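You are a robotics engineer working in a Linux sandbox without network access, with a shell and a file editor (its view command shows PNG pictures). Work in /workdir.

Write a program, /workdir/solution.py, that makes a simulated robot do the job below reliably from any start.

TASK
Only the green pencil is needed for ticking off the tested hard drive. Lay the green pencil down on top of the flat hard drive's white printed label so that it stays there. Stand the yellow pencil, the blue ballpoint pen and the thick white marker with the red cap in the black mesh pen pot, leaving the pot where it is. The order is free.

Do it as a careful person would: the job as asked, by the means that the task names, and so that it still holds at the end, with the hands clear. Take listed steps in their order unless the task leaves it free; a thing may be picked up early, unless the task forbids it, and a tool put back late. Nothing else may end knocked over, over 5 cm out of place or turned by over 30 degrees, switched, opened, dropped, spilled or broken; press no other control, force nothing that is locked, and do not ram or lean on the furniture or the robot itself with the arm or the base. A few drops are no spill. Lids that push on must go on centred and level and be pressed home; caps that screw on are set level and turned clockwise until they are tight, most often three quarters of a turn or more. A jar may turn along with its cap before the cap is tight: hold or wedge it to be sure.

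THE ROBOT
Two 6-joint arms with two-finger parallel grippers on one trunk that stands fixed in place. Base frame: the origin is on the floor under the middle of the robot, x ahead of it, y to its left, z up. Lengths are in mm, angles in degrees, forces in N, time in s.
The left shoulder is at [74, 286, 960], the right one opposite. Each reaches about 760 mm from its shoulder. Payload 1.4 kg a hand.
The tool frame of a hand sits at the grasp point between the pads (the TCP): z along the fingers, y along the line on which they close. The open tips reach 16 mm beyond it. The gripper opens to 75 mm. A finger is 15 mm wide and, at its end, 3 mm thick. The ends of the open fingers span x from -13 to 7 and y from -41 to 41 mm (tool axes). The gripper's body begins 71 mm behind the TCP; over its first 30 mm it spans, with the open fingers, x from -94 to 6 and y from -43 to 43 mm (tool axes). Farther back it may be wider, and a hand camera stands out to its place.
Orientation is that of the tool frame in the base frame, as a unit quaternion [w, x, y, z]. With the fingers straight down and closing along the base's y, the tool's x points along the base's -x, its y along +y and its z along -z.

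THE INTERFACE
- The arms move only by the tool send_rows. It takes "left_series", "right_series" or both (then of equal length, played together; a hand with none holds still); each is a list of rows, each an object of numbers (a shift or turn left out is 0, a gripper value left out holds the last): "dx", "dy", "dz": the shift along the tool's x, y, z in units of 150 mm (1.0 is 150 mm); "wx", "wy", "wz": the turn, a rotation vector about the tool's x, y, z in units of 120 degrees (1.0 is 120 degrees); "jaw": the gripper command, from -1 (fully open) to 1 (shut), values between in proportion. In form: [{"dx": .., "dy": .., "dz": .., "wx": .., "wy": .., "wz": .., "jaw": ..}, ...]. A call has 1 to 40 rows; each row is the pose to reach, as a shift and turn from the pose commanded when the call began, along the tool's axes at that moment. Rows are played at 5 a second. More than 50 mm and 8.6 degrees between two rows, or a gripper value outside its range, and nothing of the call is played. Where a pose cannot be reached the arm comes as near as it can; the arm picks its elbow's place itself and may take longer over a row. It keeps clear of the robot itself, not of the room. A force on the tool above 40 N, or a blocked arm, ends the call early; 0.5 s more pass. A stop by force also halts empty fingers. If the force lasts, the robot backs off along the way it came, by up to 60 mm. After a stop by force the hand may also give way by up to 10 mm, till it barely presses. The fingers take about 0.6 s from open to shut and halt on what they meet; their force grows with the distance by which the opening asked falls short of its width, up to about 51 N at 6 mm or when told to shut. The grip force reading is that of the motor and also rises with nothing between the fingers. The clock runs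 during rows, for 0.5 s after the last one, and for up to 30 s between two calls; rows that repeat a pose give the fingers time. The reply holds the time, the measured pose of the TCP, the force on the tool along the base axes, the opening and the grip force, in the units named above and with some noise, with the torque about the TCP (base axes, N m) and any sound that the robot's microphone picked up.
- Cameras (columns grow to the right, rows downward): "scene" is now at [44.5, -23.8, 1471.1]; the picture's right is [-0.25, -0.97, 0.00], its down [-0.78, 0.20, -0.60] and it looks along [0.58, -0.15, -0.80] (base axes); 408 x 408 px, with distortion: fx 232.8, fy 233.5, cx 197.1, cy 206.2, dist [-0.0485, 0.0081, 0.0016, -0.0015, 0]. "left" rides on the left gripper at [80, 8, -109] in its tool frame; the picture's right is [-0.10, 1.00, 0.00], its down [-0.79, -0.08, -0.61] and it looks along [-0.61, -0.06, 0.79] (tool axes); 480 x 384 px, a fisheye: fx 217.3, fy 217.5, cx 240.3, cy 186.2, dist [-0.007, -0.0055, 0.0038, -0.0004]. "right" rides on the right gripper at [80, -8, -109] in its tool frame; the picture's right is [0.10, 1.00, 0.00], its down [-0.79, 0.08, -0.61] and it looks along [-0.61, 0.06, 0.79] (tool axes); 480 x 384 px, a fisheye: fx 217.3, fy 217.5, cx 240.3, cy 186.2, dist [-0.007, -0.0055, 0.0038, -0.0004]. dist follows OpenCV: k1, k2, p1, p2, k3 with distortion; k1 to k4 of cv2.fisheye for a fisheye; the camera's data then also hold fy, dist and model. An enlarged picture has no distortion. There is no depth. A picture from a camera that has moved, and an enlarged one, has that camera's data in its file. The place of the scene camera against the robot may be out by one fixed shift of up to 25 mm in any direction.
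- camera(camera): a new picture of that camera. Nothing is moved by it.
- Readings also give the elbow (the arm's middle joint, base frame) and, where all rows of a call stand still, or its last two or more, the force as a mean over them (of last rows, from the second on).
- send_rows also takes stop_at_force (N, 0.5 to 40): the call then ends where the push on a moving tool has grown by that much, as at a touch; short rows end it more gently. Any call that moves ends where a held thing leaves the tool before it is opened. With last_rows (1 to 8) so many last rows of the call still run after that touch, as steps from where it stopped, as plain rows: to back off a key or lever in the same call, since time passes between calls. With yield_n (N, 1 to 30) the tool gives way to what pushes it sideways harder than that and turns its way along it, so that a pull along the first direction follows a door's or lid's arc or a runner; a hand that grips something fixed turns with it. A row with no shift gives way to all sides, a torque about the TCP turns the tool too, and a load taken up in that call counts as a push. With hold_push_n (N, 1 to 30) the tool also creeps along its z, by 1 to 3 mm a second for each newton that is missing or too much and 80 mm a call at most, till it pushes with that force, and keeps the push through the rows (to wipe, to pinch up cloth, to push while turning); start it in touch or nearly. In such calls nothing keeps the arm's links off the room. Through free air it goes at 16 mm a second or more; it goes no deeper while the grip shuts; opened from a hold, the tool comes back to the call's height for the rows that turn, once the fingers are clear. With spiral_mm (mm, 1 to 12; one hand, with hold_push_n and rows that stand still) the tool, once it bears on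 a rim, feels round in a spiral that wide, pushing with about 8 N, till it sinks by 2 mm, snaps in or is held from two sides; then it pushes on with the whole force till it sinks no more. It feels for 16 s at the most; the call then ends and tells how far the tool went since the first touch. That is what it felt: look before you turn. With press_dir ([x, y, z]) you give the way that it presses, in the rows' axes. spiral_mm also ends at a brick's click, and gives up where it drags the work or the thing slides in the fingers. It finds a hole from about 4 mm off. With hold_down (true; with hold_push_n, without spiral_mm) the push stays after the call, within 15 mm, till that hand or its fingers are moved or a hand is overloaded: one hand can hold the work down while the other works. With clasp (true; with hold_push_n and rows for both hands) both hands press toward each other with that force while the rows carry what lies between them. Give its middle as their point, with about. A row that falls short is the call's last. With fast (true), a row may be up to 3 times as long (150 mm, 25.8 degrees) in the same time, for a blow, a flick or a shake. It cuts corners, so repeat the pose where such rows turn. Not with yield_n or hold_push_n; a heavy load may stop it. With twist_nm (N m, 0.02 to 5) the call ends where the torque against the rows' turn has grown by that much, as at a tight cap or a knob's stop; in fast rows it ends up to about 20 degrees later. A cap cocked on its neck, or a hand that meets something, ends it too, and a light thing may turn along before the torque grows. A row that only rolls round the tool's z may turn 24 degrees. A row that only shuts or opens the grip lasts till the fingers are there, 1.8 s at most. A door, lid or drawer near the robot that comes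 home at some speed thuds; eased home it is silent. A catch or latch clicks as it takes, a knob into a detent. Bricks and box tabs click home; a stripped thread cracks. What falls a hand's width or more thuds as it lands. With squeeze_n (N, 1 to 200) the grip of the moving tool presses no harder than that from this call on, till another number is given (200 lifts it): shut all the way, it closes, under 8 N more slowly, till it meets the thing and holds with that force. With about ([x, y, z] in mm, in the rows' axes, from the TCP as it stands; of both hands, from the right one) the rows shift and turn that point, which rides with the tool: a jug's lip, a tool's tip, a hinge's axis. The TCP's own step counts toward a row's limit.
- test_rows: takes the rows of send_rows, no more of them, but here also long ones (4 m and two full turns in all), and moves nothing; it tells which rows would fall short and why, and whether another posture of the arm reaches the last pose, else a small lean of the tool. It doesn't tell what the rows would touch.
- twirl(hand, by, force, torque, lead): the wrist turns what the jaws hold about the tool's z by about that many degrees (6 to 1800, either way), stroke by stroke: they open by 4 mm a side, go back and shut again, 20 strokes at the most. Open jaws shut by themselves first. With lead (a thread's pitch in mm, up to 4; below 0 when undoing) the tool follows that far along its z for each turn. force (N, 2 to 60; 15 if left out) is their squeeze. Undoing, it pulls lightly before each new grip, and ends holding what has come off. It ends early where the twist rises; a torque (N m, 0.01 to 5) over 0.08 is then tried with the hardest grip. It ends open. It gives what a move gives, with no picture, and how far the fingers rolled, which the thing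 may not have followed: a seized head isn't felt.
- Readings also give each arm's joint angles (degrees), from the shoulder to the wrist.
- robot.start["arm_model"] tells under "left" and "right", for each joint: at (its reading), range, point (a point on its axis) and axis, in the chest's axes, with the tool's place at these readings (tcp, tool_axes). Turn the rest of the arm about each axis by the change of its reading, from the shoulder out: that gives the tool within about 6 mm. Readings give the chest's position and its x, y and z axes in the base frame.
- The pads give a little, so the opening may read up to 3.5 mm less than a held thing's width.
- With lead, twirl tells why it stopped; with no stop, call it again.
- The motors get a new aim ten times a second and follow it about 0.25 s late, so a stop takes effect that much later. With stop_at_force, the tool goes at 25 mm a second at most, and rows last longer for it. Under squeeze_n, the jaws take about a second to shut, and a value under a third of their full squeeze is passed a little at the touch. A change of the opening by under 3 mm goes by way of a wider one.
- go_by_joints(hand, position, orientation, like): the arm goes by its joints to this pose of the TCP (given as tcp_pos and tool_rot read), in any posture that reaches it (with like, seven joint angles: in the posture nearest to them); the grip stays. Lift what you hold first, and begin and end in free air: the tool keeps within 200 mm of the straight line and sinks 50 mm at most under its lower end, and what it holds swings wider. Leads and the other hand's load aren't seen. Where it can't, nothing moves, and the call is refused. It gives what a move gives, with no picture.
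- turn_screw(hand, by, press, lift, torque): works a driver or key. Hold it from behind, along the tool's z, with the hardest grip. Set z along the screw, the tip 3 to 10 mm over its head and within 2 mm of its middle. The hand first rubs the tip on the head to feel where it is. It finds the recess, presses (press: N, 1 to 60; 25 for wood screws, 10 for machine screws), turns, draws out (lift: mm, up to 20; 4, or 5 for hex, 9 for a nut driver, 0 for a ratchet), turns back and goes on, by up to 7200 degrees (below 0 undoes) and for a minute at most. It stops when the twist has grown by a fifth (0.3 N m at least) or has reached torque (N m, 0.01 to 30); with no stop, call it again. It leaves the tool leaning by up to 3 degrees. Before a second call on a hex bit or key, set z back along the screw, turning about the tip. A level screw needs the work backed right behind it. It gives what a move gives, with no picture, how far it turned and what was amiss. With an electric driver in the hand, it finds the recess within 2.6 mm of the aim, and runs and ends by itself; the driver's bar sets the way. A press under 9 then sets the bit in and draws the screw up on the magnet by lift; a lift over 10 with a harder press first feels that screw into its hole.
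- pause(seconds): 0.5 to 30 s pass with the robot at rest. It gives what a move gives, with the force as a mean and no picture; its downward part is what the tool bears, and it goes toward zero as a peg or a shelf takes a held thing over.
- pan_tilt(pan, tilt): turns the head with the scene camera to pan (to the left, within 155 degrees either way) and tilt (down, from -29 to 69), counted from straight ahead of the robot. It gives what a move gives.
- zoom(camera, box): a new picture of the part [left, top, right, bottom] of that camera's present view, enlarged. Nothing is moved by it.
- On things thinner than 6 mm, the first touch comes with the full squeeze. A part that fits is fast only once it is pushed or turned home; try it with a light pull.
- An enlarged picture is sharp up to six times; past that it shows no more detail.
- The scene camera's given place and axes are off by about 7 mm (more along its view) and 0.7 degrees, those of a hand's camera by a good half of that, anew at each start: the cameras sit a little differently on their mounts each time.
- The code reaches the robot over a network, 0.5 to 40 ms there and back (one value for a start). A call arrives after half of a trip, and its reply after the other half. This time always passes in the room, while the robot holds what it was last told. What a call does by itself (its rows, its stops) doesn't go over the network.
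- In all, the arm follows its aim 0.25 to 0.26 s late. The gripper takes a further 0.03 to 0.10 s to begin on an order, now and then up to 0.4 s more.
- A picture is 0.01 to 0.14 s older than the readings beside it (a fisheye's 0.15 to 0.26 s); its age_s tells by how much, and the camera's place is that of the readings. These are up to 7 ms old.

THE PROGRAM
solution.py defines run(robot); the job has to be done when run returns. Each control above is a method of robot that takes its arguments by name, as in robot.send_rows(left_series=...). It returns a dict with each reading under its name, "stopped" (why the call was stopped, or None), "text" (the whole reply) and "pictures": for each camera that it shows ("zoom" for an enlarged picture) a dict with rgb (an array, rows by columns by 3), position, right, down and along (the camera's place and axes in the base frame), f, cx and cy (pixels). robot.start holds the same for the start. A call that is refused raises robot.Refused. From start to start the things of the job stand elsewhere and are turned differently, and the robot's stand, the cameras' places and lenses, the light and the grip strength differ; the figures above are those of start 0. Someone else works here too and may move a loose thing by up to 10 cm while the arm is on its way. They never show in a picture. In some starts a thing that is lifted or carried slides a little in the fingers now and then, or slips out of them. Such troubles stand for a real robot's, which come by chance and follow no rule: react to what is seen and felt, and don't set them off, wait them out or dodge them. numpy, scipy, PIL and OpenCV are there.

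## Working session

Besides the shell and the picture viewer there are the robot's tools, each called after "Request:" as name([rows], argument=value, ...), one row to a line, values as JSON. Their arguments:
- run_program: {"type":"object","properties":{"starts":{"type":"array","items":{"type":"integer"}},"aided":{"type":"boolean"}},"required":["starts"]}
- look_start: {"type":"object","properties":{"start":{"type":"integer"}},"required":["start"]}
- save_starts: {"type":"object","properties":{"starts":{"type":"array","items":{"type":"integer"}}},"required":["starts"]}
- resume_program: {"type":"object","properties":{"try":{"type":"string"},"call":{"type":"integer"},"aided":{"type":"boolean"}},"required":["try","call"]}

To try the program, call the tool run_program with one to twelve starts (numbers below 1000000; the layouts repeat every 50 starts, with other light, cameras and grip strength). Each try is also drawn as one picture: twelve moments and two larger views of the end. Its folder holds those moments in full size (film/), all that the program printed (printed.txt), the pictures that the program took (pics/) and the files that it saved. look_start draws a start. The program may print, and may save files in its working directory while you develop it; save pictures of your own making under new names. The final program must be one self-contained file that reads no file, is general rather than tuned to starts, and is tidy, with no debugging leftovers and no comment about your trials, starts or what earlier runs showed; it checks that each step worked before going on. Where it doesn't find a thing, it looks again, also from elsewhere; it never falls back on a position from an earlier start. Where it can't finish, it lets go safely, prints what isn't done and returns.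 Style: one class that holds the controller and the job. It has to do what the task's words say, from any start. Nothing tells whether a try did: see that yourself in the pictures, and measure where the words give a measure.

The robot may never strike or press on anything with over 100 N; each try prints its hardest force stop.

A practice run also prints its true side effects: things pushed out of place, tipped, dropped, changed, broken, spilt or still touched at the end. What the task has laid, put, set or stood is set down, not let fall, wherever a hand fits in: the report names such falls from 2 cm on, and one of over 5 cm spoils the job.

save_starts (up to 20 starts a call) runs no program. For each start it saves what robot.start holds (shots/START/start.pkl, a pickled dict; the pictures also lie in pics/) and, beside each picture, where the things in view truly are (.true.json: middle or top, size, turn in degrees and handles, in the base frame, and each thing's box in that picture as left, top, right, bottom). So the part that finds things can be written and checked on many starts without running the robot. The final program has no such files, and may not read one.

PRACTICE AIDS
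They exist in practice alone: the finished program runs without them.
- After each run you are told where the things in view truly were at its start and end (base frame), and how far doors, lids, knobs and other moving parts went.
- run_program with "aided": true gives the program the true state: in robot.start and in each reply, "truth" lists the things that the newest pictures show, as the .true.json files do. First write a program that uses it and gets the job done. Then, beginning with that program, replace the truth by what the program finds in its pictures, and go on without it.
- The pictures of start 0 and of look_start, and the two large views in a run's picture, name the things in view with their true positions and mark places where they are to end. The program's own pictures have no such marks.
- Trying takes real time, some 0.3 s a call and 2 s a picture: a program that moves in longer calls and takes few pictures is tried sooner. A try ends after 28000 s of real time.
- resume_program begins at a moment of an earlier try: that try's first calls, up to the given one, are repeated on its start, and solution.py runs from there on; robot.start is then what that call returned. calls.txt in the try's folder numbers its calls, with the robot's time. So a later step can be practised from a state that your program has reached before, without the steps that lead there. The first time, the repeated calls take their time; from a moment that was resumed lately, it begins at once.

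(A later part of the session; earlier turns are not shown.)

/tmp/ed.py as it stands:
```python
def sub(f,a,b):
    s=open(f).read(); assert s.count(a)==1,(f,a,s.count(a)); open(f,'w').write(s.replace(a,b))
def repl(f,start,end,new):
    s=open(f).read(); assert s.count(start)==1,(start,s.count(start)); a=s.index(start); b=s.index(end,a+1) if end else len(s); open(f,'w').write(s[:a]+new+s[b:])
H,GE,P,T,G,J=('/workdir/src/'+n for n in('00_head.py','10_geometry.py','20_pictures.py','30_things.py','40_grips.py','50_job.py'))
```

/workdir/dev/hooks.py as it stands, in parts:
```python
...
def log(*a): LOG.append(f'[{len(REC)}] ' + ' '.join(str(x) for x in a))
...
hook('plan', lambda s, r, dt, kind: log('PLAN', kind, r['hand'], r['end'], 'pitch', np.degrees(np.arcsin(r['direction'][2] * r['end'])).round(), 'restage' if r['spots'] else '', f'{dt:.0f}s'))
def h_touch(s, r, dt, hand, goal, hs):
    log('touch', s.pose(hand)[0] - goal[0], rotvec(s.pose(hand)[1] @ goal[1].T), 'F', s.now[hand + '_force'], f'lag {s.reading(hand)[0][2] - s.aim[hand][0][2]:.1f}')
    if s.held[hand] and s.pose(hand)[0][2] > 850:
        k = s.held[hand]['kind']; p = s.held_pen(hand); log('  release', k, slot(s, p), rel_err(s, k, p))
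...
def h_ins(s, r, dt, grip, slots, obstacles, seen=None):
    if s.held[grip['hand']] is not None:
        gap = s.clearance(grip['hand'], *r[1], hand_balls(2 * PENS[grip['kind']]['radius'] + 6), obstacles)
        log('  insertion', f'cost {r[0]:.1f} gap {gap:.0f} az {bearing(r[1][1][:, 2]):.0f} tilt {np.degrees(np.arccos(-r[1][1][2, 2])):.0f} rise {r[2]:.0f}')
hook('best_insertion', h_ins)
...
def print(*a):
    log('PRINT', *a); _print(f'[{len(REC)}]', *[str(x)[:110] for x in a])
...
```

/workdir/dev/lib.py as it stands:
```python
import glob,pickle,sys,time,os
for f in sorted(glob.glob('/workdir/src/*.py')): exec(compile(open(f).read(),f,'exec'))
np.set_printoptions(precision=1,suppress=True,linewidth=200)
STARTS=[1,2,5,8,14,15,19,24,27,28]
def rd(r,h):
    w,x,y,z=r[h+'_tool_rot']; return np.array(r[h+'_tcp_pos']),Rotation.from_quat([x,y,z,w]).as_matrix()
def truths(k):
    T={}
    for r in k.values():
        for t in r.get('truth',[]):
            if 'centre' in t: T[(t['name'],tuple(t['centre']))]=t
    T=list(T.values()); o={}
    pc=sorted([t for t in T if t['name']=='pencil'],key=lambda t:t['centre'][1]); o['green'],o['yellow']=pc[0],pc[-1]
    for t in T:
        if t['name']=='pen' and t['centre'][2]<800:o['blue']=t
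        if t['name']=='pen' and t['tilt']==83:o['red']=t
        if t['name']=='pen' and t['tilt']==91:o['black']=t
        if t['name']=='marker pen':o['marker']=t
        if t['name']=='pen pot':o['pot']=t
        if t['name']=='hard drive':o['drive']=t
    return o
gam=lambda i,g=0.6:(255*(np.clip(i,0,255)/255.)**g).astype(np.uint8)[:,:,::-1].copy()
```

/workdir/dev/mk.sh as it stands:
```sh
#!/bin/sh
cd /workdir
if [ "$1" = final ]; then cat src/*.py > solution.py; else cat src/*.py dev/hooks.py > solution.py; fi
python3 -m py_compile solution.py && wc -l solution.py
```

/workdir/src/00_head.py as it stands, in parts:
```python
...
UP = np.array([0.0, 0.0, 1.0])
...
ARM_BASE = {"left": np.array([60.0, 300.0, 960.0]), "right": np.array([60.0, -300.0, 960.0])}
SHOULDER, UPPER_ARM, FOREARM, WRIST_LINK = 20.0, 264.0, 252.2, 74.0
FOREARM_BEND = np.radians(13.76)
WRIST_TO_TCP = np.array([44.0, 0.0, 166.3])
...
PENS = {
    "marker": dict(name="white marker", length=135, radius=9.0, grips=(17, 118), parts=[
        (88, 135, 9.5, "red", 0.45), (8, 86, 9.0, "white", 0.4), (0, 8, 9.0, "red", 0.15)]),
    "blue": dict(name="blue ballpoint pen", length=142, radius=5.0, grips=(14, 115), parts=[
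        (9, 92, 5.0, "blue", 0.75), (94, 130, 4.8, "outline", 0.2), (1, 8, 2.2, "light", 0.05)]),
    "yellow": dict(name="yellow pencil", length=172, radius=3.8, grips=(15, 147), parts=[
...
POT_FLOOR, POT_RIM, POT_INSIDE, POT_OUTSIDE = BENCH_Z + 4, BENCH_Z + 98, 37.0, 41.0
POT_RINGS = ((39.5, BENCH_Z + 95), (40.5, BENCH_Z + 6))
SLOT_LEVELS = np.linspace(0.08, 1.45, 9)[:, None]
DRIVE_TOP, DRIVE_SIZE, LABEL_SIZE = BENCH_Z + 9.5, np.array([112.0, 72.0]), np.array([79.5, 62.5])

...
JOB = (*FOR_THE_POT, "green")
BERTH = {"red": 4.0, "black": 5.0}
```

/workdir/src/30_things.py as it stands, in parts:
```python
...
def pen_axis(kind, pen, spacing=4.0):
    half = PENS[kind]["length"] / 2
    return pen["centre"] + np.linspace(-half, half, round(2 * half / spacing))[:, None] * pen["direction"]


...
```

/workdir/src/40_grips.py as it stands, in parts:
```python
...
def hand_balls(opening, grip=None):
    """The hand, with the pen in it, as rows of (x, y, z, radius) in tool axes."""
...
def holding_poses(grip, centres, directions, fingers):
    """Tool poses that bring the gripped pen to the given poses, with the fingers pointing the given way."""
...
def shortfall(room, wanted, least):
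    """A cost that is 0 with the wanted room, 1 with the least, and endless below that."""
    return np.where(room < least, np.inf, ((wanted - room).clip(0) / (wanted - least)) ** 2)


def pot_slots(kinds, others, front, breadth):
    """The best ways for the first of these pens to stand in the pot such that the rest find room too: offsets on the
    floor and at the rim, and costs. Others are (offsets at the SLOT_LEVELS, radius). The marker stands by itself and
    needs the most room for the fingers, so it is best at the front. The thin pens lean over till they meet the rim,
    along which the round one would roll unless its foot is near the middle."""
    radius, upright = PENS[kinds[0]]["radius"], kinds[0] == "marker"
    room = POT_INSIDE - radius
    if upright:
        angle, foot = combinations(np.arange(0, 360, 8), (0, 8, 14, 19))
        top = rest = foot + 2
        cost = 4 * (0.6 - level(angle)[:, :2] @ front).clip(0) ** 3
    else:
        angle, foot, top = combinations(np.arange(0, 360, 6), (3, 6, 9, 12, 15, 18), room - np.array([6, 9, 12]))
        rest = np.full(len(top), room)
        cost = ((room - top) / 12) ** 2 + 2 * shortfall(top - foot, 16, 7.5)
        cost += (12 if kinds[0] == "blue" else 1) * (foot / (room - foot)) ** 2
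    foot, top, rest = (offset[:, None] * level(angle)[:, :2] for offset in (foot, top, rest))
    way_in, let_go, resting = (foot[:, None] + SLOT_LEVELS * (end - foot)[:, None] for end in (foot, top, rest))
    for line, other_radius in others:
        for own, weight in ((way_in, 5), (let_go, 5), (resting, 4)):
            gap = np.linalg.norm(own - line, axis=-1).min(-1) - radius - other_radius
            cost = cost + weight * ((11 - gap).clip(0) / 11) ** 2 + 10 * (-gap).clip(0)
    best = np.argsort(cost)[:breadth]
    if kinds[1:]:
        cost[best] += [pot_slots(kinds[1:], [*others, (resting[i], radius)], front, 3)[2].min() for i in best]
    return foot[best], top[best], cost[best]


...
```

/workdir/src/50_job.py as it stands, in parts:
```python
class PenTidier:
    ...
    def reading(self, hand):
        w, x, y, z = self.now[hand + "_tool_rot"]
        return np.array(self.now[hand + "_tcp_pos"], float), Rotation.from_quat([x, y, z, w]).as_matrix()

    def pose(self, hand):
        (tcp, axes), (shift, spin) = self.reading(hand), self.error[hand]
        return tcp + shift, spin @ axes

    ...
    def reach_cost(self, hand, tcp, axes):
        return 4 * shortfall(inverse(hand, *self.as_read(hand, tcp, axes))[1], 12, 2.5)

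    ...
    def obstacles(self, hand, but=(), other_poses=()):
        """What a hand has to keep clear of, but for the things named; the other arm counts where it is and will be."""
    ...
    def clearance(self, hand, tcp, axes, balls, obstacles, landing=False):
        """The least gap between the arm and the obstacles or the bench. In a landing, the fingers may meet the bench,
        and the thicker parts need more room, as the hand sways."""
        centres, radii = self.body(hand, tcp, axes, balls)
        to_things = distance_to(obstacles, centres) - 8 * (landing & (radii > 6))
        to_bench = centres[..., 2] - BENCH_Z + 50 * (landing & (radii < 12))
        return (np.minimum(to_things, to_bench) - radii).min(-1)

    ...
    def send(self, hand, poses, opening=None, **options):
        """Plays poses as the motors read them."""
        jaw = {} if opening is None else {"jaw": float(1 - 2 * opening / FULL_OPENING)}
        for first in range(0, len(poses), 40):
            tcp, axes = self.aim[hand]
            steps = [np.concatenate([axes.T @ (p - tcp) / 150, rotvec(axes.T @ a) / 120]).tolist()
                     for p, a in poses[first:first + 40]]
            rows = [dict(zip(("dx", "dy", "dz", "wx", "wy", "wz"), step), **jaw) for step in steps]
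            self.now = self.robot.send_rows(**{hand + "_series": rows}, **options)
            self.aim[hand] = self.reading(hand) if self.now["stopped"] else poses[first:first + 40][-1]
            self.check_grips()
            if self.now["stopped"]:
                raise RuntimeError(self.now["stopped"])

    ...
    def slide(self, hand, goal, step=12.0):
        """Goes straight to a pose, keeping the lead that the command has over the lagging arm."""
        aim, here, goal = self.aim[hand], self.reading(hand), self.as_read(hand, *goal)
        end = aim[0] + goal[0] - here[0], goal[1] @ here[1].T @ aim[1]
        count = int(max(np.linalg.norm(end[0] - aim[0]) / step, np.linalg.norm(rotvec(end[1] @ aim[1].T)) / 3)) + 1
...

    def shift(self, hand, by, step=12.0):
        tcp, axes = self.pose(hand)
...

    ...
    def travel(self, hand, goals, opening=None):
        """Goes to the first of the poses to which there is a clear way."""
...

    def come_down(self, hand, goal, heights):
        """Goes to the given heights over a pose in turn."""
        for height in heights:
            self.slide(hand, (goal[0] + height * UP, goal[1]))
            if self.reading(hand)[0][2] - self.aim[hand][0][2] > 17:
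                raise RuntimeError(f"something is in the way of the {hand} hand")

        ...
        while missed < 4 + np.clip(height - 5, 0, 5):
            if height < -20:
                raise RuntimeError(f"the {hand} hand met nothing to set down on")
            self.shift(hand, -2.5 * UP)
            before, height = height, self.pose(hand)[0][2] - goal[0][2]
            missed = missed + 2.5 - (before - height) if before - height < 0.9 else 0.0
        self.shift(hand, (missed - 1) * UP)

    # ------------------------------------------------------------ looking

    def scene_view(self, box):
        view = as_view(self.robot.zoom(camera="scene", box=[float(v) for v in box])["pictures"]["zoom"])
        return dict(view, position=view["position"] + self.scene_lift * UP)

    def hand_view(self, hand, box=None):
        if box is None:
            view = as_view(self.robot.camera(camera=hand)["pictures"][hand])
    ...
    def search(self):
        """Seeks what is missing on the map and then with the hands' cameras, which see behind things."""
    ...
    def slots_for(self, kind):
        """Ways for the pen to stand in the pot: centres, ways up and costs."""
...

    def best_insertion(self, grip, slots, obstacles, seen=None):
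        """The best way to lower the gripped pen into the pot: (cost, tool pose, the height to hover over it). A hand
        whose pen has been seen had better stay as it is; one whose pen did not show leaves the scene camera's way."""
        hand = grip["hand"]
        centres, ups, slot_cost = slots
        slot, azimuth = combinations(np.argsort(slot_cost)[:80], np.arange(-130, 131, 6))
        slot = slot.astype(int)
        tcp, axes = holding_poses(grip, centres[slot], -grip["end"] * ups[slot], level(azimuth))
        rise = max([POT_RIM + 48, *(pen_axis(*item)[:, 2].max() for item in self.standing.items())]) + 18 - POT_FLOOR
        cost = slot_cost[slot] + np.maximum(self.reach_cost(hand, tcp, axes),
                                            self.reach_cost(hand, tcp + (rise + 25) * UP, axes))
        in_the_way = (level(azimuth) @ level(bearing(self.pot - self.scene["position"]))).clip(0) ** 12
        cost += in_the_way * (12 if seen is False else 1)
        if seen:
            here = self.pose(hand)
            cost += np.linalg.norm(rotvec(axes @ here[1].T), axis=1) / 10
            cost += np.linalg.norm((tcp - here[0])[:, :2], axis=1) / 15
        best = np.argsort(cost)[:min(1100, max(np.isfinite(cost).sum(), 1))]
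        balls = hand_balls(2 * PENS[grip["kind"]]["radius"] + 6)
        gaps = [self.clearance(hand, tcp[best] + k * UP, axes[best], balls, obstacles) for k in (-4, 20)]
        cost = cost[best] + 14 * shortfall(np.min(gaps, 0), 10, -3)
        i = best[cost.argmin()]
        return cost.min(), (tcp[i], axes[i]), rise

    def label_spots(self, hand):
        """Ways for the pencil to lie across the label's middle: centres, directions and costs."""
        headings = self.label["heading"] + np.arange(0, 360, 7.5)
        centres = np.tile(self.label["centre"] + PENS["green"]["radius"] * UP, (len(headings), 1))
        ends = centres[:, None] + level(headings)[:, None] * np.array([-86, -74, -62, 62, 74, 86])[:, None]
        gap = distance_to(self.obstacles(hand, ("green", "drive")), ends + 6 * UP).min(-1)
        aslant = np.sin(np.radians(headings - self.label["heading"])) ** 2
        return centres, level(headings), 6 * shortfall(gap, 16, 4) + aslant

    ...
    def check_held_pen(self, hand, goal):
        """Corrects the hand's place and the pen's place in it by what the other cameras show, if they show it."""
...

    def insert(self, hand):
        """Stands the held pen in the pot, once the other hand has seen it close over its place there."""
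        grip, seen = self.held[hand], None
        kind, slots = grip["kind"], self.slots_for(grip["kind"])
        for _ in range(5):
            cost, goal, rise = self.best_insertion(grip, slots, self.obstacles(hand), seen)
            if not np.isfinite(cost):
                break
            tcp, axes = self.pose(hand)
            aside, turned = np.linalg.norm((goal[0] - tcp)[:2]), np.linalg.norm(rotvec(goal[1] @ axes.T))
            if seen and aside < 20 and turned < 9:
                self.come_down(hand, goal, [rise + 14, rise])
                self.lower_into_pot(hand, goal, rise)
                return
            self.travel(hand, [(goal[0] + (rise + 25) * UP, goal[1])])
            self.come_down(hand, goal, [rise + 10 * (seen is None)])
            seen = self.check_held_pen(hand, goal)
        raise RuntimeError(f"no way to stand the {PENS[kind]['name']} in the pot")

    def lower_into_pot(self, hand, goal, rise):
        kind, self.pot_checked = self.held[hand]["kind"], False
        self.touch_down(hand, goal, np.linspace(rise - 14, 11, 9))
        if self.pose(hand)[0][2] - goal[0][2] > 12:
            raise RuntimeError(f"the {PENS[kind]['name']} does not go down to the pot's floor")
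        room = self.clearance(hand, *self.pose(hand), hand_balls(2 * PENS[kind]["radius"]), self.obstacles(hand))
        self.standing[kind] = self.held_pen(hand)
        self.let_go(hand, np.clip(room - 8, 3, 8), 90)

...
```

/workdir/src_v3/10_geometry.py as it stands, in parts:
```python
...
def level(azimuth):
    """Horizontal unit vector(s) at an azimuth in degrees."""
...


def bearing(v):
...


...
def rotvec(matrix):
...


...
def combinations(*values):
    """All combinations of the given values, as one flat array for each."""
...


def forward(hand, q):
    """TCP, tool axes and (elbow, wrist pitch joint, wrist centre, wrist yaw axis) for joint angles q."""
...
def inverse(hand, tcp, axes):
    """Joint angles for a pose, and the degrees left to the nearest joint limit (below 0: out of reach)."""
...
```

```bash
cd /workdir && python - <<'EOF'
import glob,re,pickle,numpy as np
print('yellow: run end release => after')
for f in sorted(glob.glob('runs/01[3-6]*/log.txt')):
    L=open(f).read().split('\n')
    for i,l in enumerate(L):
        if ' release yellow' in l:
            plan=[x for x in L[:i] if 'PLAN yellow' in x][-1].split()
            nxt=next((x for x in L[i:] if '] standing' in x),''); m=re.search(r'yellow [\d.]+ (\S+)',nxt)
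            t=L[i-1].split('touch')[1].split('F')[0]
            print(f.split('/')[1][2:].replace('_start','/'),plan[3][0],plan[4],l.split()[3],'=>',m and m.group(1),end=' | ')
print()
rows=[]
for f in sorted(glob.glob('runs/01[56]*/rec.pkl')):
    st,R=pickle.load(open(f,'rb'))
    for n,kw,r in R:
        for h in('left','right'):
            if h+'_series' in kw: rows.append((r[h+'_joint angles'][3],np.linalg.norm(r[h+'_force'])))
    del R
rows=np.array(rows)
for lo,hi in((0,28),(28,32),(32,36),(36,40),(40,45),(45,55),(55,180)):
    m=(rows[:,0]>=lo)&(rows[:,0]<hi)
    if m.any(): print(lo,hi,m.sum(),np.percentile(rows[m,1],[50,90,100]).round())
EOF
```

```text
yellow: run end release => after
3/0 r 1 20@29>28@27 => 20@25>32@23 | 3/11 l 1 22@7>29@9 => 24@12>32@15 | 3/14 l 1 17@78>27@74 => 18@72>32@73 | 3/18 l 1 21@28>29@33 => 21@25>32@36 | 3/2 l -1 19@-21>30@-23 => 18@-31>33@-32 | 3/23 l -1 21@-13>29@-13 => 22@-18>34@-13 | 3/24 r 1 19@24>28@24 => 25@25>32@21 | 3/7 l 1 21@-26>29@-26 => 23@-28>33@-28 | 4/1 l -1 15@37>27@45 => 18@21>31@55 | 4/12 r 1 21@-3>29@-7 => 24@-22>34@-28 | 4/13 l 1 19@69>28@68 => 16@66>32@71 | 4/3 l 1 22@7>30@11 => 22@8>31@13 | 4/4 r 1 17@108>26@110 => 14@92>32@107 | 4/5 l 1 19@-8>30@-6 => 19@-8>30@-6 | 4/50 r 1 19@-5>28@-6 => 15@12>33@-3 | 4/6 r 1 20@71>28@72 => 19@70>32@74 | 4/68 l 1 22@-7>29@-6 => 25@-14>33@-12 | 4/8 l 1 21@-10>29@-11 => 20@-11>31@-15 | 4/9 l 1 16@-46>30@-51 => 13@-43>33@-53 | 5/10 l 1 18@-49>29@-52 => 17@-36>32@-48 | 5/15 l 1 22@27>30@29 => 36@-27>32@96 | 5/16 l 1 22@-29>29@-33 => 22@-33>32@-37 | 5/17 l 1 21@-37>29@-40 => 19@-30>34@-39 | 5/19 l 1 23@3>30@8 => 26@9>30@34 | 5/20 r 1 20@13>28@12 => 19@4>33@8 | 5/22 l 1 17@50>26@48 => 12@45>31@57 | 5/25 l 1 23@-42>31@-44 => 21@-46>34@-47 | 5/26 r -1 21@-13>29@-16 => 18@-10>32@-7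 | 5/27 l 1 18@104>27@106 => 7@103>32@113 | 5/28 l -1 21@32>29@35 => 21@30>32@37 | 5/29 l 1 17@-51>29@-56 => 17@-45>33@-56 | 6/100 r -1 20@40>31@41 => 35@-30>34@113 | 6/102 l 1 19@-53>27@-57 => 19@-50>34@-60 | 6/103 l 1 20@26>29@30 => 21@34>33@34 | 6/105 l 1 20@-8>28@-7 => 25@1>33@3 | 6/107 l 1 23@17>30@20 => 23@17>30@20 | 6/108 l 1 18@6>27@5 => 22@3>33@-11 | 6/111 l 1 20@9>28@8 => 22@9>33@8 | 6/114 l 1 20@58>29@63 => 19@59>32@67 | 6/118 l 1 19@49>28@57 => 22@52>32@60 | 6/121 l 1 20@-62>28@-65 => 18@-55>34@-72 | 6/123 l 1 23@-16>30@-17 => 36@45>32@-83 | 6/124 r 1 19@29>27@29 => 21@28>33@27 | 
0 28 3 [28. 36. 38.]
28 32 1 [4. 4. 4.]
36 40 21 [ 8. 13. 14.]
40 45 138 [ 5. 10. 16.]
45 55 736 [ 3.  8. 14.]
55 180 4742 [ 3.  6. 13.]
```

```bash
cd /workdir && cp -r src src_v4 && python - <<'EOF'
exec(open('/tmp/ed.py').read())
sub(H,"SHOULDER, UPPER_ARM, FOREARM, WRIST_LINK = 20.0, 264.0, 252.2, 74.0\n","SHOULDER, UPPER_ARM, FOREARM, WRIST_LINK, LONGEST_SPAN = 20.0, 264.0, 252.2, 74.0, 507.0\n")
open(GE,'a').write('''

def within_reach(hand, tcp, axes):
    """The pose, drawn back as far as it takes to keep the elbow bent: a straight arm reads friction as great force."""
    q = inverse(hand, tcp, axes)[0]
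    reached, _, (_, knuckle, _, _) = forward(hand, q)
    span = np.linalg.norm(knuckle + tcp - reached - ARM_BASE[hand] - SHOULDER * level(q[0]))
    return tcp - max(span - LONGEST_SPAN, 0) * level(q[0]), axes
''')
sub(J,'''        for first in range(0, len(poses), 40):
''','''        poses = [within_reach(hand, *pose) for pose in poses]
        for first in range(0, len(poses), 40):
''')
sub(H,"SLOT_LEVELS = np.linspace(0.08, 1.45, 9)[:, None]\n","SLOT_LEVELS = np.linspace(0.14, 1.45, 9)[:, None]\n")
sub(H,'''BERTH = {''','''# A leaning pen goes in on a slant, by this share of its lean, to stay clear of both the rim and the other pens.
SLANT = 0.6
BERTH = {''') if False else None
sub(H,"SLOT_LEVELS = np.linspace(0.14, 1.45, 9)[:, None]\n","SLOT_LEVELS, SLANT = np.linspace(0.14, 1.45, 9)[:, None], 0.6\n")
sub(G,'''The thin pens lean over till they meet the rim,
    along which the round one would roll unless its foot is near the middle."""''','''The thin pens lean over till they meet the rim,
    along which they would slide or roll unless their feet are near the middle. They go in on a SLANT, which is a
    share of their lean."""''')
sub(G,"(3, 6, 9, 12, 15, 18)","(3, 6, 9, 12, 15)")
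sub(G,'''    way_in, let_go, resting = (foot[:, None] + SLOT_LEVELS * (end - foot)[:, None] for end in (foot, top, rest))
''','''    way_in, let_go, resting = (foot[:, None] + SLOT_LEVELS * lean[:, None]
                               for lean in (SLANT * (top - foot), top - foot, rest - foot))
''')
repl(J,"    def come_down(self","    # ------------------------------------------------------------ looking",'''    def come_down(self, hand, goal, heights, way=UP):
        """Goes to the given heights over a pose in turn, along a way that may slant."""
        for height in heights:
            self.slide(hand, (goal[0] + height * way, goal[1]))
            if self.reading(hand)[0][2] - self.aim[hand][0][2] > 17:
                raise RuntimeError(f"something is in the way of the {hand} hand")

    def touch_down(self, hand, goal, heights, way=UP):
        """Comes down, at last in small steps, till the hand stalls for longer than friction makes it; then eases off.
        A stall high over the goal has to last longer."""
        self.come_down(hand, goal, heights, way)
        height, missed = self.pose(hand)[0][2] - goal[0][2], 0.0
        while missed < 4 + np.clip(height - 5, 0, 5):
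            if height < -20:
                raise RuntimeError(f"the {hand} hand met nothing to set down on")
            self.shift(hand, -2.5 * (way if height > 0 else UP))
            before, height = height, self.pose(hand)[0][2] - goal[0][2]
            missed = missed + 2.5 - (before - height) if before - height < 0.9 else 0.0
        self.shift(hand, (missed - 1) * UP)

''')
repl(J,"    def best_insertion(self","    def label_spots",'''    def hover_height(self):
        """How far above the pot's floor a pen's foot clears the pens in it."""
        return max([POT_RIM + 48, *(pen_axis(*item)[:, 2].max() for item in self.standing.items())]) + 18 - POT_FLOOR

    def best_insertion(self, grip, slots, obstacles, seen=None):
        """The best way to lower the gripped pen into the pot: (cost, tool pose, the way up from there). A hand whose
        pen has been seen had better stay as it is; one whose pen did not show leaves the scene camera's way."""
        hand, rise = grip["hand"], self.hover_height()
        centres, ups, slot_cost = slots
        slot, azimuth = combinations(np.argsort(slot_cost)[:80], np.arange(-130, 131, 6))
        slot = slot.astype(int)
        tcp, axes = holding_poses(grip, centres[slot], -grip["end"] * ups[slot], level(azimuth))
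        way = UP + SLANT * (ups[slot] / ups[slot, 2:] - UP)
        cost = slot_cost[slot] + np.max([self.reach_cost(hand, tcp + k * way, axes) for k in (0, rise + 25)], 0)
        in_the_way = (level(azimuth) @ level(bearing(self.pot - self.scene["position"]))).clip(0) ** 12
        cost += in_the_way * (12 if seen is False else 1)
        if seen:
            here = self.pose(hand)
            cost += np.linalg.norm(rotvec(axes @ here[1].T), axis=1) / 10
            cost += np.linalg.norm((tcp + rise * way - here[0])[:, :2], axis=1) / 15
        best = np.argsort(cost)[:min(1100, max(np.isfinite(cost).sum(), 1))]
        balls = hand_balls(2 * PENS[grip["kind"]]["radius"] + 6)
        gaps = [self.clearance(hand, (tcp + k * way)[best], axes[best], balls, obstacles) for k in (-4, 20)]
        cost = cost[best] + 14 * shortfall(np.min(gaps, 0), 10, -3)
        i = best[cost.argmin()]
        return cost.min(), (tcp[i], axes[i]), way[i]

''')
repl(J,"    def insert(self","        if self.pose(hand)[0][2] - goal[0][2] > 12:",'''    def insert(self, hand):
        """Stands the held pen in the pot, once the other hand has seen it close over its place there."""
        grip, seen, rise = self.held[hand], None, self.hover_height()
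        kind, slots = grip["kind"], self.slots_for(grip["kind"])
        for _ in range(5):
            cost, goal, way = self.best_insertion(grip, slots, self.obstacles(hand), seen)
            if not np.isfinite(cost):
                break
            tcp, axes = self.pose(hand)
            aside = np.linalg.norm((goal[0] + rise * way - tcp)[:2])
            if seen and aside < 20 and np.linalg.norm(rotvec(goal[1] @ axes.T)) < 9:
                self.lower_into_pot(hand, goal, way)
                return
            self.travel(hand, [(goal[0] + (rise + 25) * way, goal[1])])
            self.come_down(hand, goal, [rise + 10 * (seen is None)], way)
            seen = self.check_held_pen(hand, goal)
        raise RuntimeError(f"no way to stand the {PENS[kind]['name']} in the pot")

    def lower_into_pot(self, hand, goal, way):
        kind, rise, self.pot_checked = self.held[hand]["kind"], self.hover_height(), False
        self.touch_down(hand, goal, [rise + 14, rise, *np.linspace(rise - 14, 11, 9)], way)
''')
sub('/workdir/dev/hooks.py',"def h_touch(s, r, dt, hand, goal, hs):","def h_touch(s, r, dt, hand, goal, hs, *a):")
sub('/workdir/dev/hooks.py'," rise {r[2]:.0f}')"," way {r[2]}')")
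sub('/workdir/dev/t_plan.py',"""l{np.degrees(np.arccos(up[2])):.0f}\"""","""l{np.degrees(np.arccos(up[2])):.0f}@{bearing(up):.0f}\"""")
EOF
dev/mk.sh; python - <<'EOF'
exec(open('/workdir/dev/lib.py').read())
st,R=pickle.load(open('/workdir/runs/016_start114/rec.pkl','rb'))
for i in(368,369):
    p=rd(R[i][2],'right'); print(inverse('right',*p)[0],R[i][2]['right_joint angles'],within_reach('right',*p)[0]-p[0],inverse('right',*within_reach('right',*p))[0], within_reach('right',p[0]+85*UP,p[1])[0]-p[0])
EOF
(timeout 560 python dev/t_plan.py $(seq 0 14) > /tmp/a.txt 2>&1 & timeout 560 python dev/t_plan.py $(seq 15 29) > /tmp/b.txt 2>&1; wait); cat /tmp/a.txt /tmp/b.txt | sed -E 's/ a-?[0-9]+ p[0-9.]+//g; s/\| g:.*//' | cut -c1-200
```

```text
1616 solution.py
[ 29.7  66.9  44.9  42.4 -24.   46.1] [29.7, 66.9, 0.0, 44.9, 42.5, 114.1, 46.2] [0. 0. 0.] [ 29.7  66.9  44.9  42.4 -24.   46.1] [-7.7 -4.4 85. ]
[ 29.8  72.5  24.1  67.2 -24.1  46.2] [29.8, 72.8, 0.0, 23.4, 67.7, 114.1, 46.2] [-6.2 -3.5  0. ] [ 29.8  66.9  35.2  61.7 -24.1  46.2] [-27.7 -15.9  85. ]
0 b: r+1 i5.0 gap3 az44 s10 l10@54 | m: l-1 >> l+1 i0.7 gap11 az-16 s9 l1@-152 | y: r+1 i0.9 gap12 az-4 s5 l7@-6 
1 b: r-1 >> l+1 i1.3 gap7 az-82 s9 l14@60 | m: l+1 >> l+1 i0.2 gap12 az26 s9 l1@-160 | y: l-1 i0.8 gap10 az-35 s6 l7@-6 
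2 b: l+1 >> l+1 i5.3 gap4 az-11 s10 l10@0 | m: l-1 >> l+1 i0.0 gap12 az-40 s9 l1@152 | y: l-1 i1.3 gap7 az-52 s5 l7@-54 
3 b: r+1 i4.1 gap14 az-27 s8 l14@-150 | m: l-1 i0.8 gap9 az-34 s3 l1@152 | y: l+1 i0.2 gap14 az-28 s8 l9@-24 
4 b: r+1 i0.0 gap13 az66 s8 l14@-12 | m: l+1 i0.0 gap13 az-58 s9 l1@128 | y: l+1 >> l+1 i0.0 gap13 az-76 s6 l7@-78 
5 b: r-1 >> r+1 i2.9 gap6 az62 s9 l14@-66 | m: l+1 i0.0 gap11 az-52 s9 l1@136 | y: l-1 >> l+1 i0.5 gap11 az-16 s5 l7@-12 
6 b: r+1 >> r+1 i0.4 gap10 az92 s8 l14@-120 | m: l+1 i0.0 gap11 az-70 s8 l1@112 | y: r+1 i0.2 gap13 az49 s6 l7@-54 
7 b: r-1 >> l+1 i3.2 gap7 az-62 s8 l14@-30 | m: l-1 i0.3 gap12 az-28 s9 l1@-176 | y: l-1 >> r+1 i0.0 gap13 az62 s6 l7@36 
8 b: l+1 i2.4 gap7 az-50 s9 l14@-18 | m: l+1 i0.4 gap14 az32 s9 l1@-160 | y: l+1 i0.2 gap12 az-76 s5 l7@42 
9 b: r+1 i0.0 gap15 az62 s8 l14@-30 | m: l-1 i0.0 gap12 az-76 s9 l1@112 | y: l+1 i0.5 gap12 az26 s6 l7@-102 
10 b: r-1 >> r+1 i0.9 gap7 az73 s8 l14@6 | m: l+1 i0.0 gap10 az-76 s9 l1@144 | y: l-1 >> l+1 i0.0 gap13 az-58 s6 l7@-60 
11 b: l+1 >> l+1 i4.4 gap4 az-40 s9 l10@-48 | m: l+1 i0.0 gap14 az-52 s9 l1@168 | y: l-1 >> l+1 i0.4 gap12 az2 s5 l7@6 
12 b: r+1 >> l+1 i0.8 gap9 az-88 s9 l14@48 | m: l+1 i0.3 gap12 az26 s9 l1@-168 | y: r+1 i0.3 gap11 az53 s5 l7@-12 
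13 b: l-1 >> r+1 i0.2 gap11 az42 s8 l14@-36 | m: l+1 >> l+1 i0.0 gap10 az-64 s9 l1@104 | y: l+1 i0.5 gap18 az32 s6 l7@-108 
14 b: l+1 >> l-1 i4.8 gap5 az-77 s9 l12@0 | m: l+1 >> l+1 i0.3 gap13 az38 s9 l1@-152 | y: l+1 i0.0 gap14 az-70 s6 l7@66 
15 b: r-1 >> l+1 i0.2 gap11 az-65 s9 l14@96 | m: l+1 >> l+1 i0.4 gap13 az44 s9 l1@-120 | y: l+1 i0.0 gap14 az-64 s6 l7@30 
16 b: r+1 >> r+1 i0.0 gap14 az74 s8 l14@-18 | m: l+1 i0.2 gap12 az-58 s9 l1@120 | y: l+1 i0.1 gap12 az-82 s6 l7@-90 
17 b: r+1 i0.2 gap11 az91 s9 l14@-102 | m: l+1 i0.0 gap14 az-76 s9 l1@120 | y: l+1 i0.0 gap13 az-40 s5 l7@-42 
18 b: l-1 >> l+1 i2.0 gap8 az-75 s9 l12@54 | m: l-1 >> l+1 i0.3 gap12 az32 s12 l1@-152 | y: l-1 i0.5 gap10 az-35 s5 l7@-6 
19 b: r+1 i1.1 gap9 az81 s8 l14@-66 | m: l-1 i0.2 gap12 az-34 s9 l1@144 | y: l+1 i0.2 gap13 az-10 s5 l7@-6 
20 b: r+1 >> r+1 i2.4 gap7 az79 s9 l14@-42 | m: l+1 >> l+1 i0.0 gap11 az-52 s10 l1@152 | y: r-1 i1.9 gap10 az39 s4 l7@6 
21 b: r+1 i0.1 gap14 az75 s8 l14@-6 | m: l+1 i0.0 gap12 az-58 s9 l1@136 | y: l+1 i0.0 gap12 az-70 s6 l7@-72 
22 b: l-1 >> l+1 i0.3 gap16 az-63 s8 l14@42 | m: l-1 i3.2 gap4 az26 s9 l1@-104 | y: l-1 >> l+1 i0.0 gap21 az-82 s6 l7@108 
23 b: l+1 >> l+1 i5.0 gap11 az-45 s8 l14@-120 | m: l+1 >> l-1 i1.1 gap8 az-16 s2 l1@-176 | y: l+1 i0.0 gap14 az-76 s9 l9@30 
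24 b: r-1 >> r+1 i6.4 gap3 az20 s10 l10@30 | m: l-1 >> l+1 i0.4 gap12 az32 s9 l1@176 | y: r+1 i1.2 gap10 az-16 s5 l7@-24 
25 b: r+1 >> r+1 i1.5 gap10 az90 s9 l14@6 | m: l+1 i0.7 gap8 az-70 s10 l1@176 | y: r-1 i0.2 gap9 az92 s5 l7@-48 
26 b: r+1 >> r+1 i1.4 gap10 az66 s8 l14@-12 | m: l+1 >> l+1 i0.0 gap11 az-82 s9 l1@136 | y: r-1 i0.0 gap15 az87 s5 l7@-72 
27 b: r+1 >> l-1 i4.8 gap6 az-41 s9 l12@36 | m: l-1 i0.7 gap12 az50 s9 l1@-112 | y: l+1 i0.0 gap18 az-52 s6 l7@102 
28 b: r-1 >> l+1 i0.0 gap13 az-70 s9 l14@18 | m: l+1 >> l-1 i0.4 gap12 az44 s9 l1@-128 | y: r-1 >> l-1 i0.0 gap12 az-58 s6 l7@84 
29 b: r+1 >> r+1 i0.9 gap11 az84 s8 l14@6 | m: l-1 i0.0 gap11 az-70 s9 l1@160 | y: l+1 i0.0 gap13 az-88 s5 l7@-54 
```

```bash
cd /workdir && python - <<'EOF'
exec(open('/tmp/ed.py').read())
sub(G,'''        for own, weight in ((way_in, 5), (let_go, 5), (resting, 4)):
            gap = np.linalg.norm(own - line, axis=-1).min(-1) - radius - other_radius
            cost = cost + weight * ((11 - gap).clip(0) / 11) ** 2 + 10 * (-gap).clip(0)
''','''        for own in (way_in, let_go, resting):
            gap = np.linalg.norm(own - line, axis=-1).min(-1) - radius - other_radius
            cost = cost + (1 + 0.8 * radius) * ((11 - gap).clip(0) / 11) ** 2 + 10 * (-gap).clip(0)
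''')
EOF
dev/mk.sh; (timeout 560 python dev/t_plan.py 0 2 3 11 14 18 > /tmp/a.txt 2>&1 & timeout 560 python dev/t_plan.py 23 24 27 5 7 20 > /tmp/b.txt 2>&1; wait); cat /tmp/a.txt /tmp/b.txt | sed -E 's/ a-?[0-9]+ p[0-9.]+//g; s/\| g:.*//' | cut -c1-200
```

```text
1616 solution.py
0 b: r+1 i4.7 gap3 az44 s10 l10@54 | m: l-1 >> l+1 i0.7 gap11 az-16 s9 l1@-152 | y: r+1 i0.9 gap12 az-4 s5 l7@-6 
2 b: l+1 >> l+1 i4.8 gap4 az-11 s10 l10@0 | m: l-1 >> l+1 i0.0 gap12 az-40 s9 l1@152 | y: l-1 i1.3 gap7 az-52 s5 l7@-54 
3 b: r+1 i5.4 gap5 az2 s9 l10@6 | m: l-1 i0.0 gap13 az-52 s9 l1@168 | y: l+1 i0.0 gap13 az-46 s5 l7@-48 
11 b: l+1 >> l+1 i4.1 gap4 az-40 s9 l10@-48 | m: l+1 i0.0 gap14 az-52 s9 l1@168 | y: l-1 >> l+1 i0.4 gap12 az2 s5 l7@6 
14 b: l+1 >> l-1 i4.7 gap5 az-77 s9 l12@0 | m: l+1 >> l+1 i0.3 gap13 az38 s9 l1@-152 | y: l+1 i0.0 gap14 az-70 s6 l7@66 
18 b: l-1 >> l+1 i1.6 gap8 az-75 s9 l12@54 | m: l-1 >> l-1 i0.3 gap12 az32 s12 l1@-152 | y: l-1 i0.5 gap10 az-35 s5 l7@-6 
23 b: l+1 >> l+1 i4.3 gap7 az-81 s10 l14@30 | m: l+1 >> l+1 i0.3 gap14 az38 s9 l1@-168 | y: l+1 i0.0 gap13 az-46 s4 l7@-12 
24 b: r-1 >> r+1 i5.9 gap4 az-10 s10 l12@-12 | m: l-1 >> l+1 i0.4 gap12 az32 s10 l1@176 | y: r+1 i0.0 gap14 az62 s4 l7@36 
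27 b: r+1 >> l-1 i4.7 gap6 az-41 s9 l12@36 | m: l-1 i0.7 gap12 az50 s9 l1@-112 | y: l+1 i0.0 gap18 az-52 s6 l7@102 
5 b: r-1 >> r+1 i2.6 gap7 az61 s10 l14@-54 | m: l+1 i0.0 gap13 az-52 s9 l1@144 | y: l-1 >> l+1 i0.5 gap11 az-16 s4 l7@-12 
7 b: r-1 >> l+1 i3.1 gap7 az-62 s8 l14@-30 | m: l-1 i0.3 gap12 az-28 s9 l1@-176 | y: l-1 >> r+1 i0.0 gap13 az62 s5 l7@30 
20 b: r+1 >> r+1 i1.9 gap7 az79 s9 l14@-42 | m: l+1 >> l+1 i0.0 gap11 az-52 s10 l1@152 | y: r-1 i1.8 gap10 az39 s4 l7@6 
```

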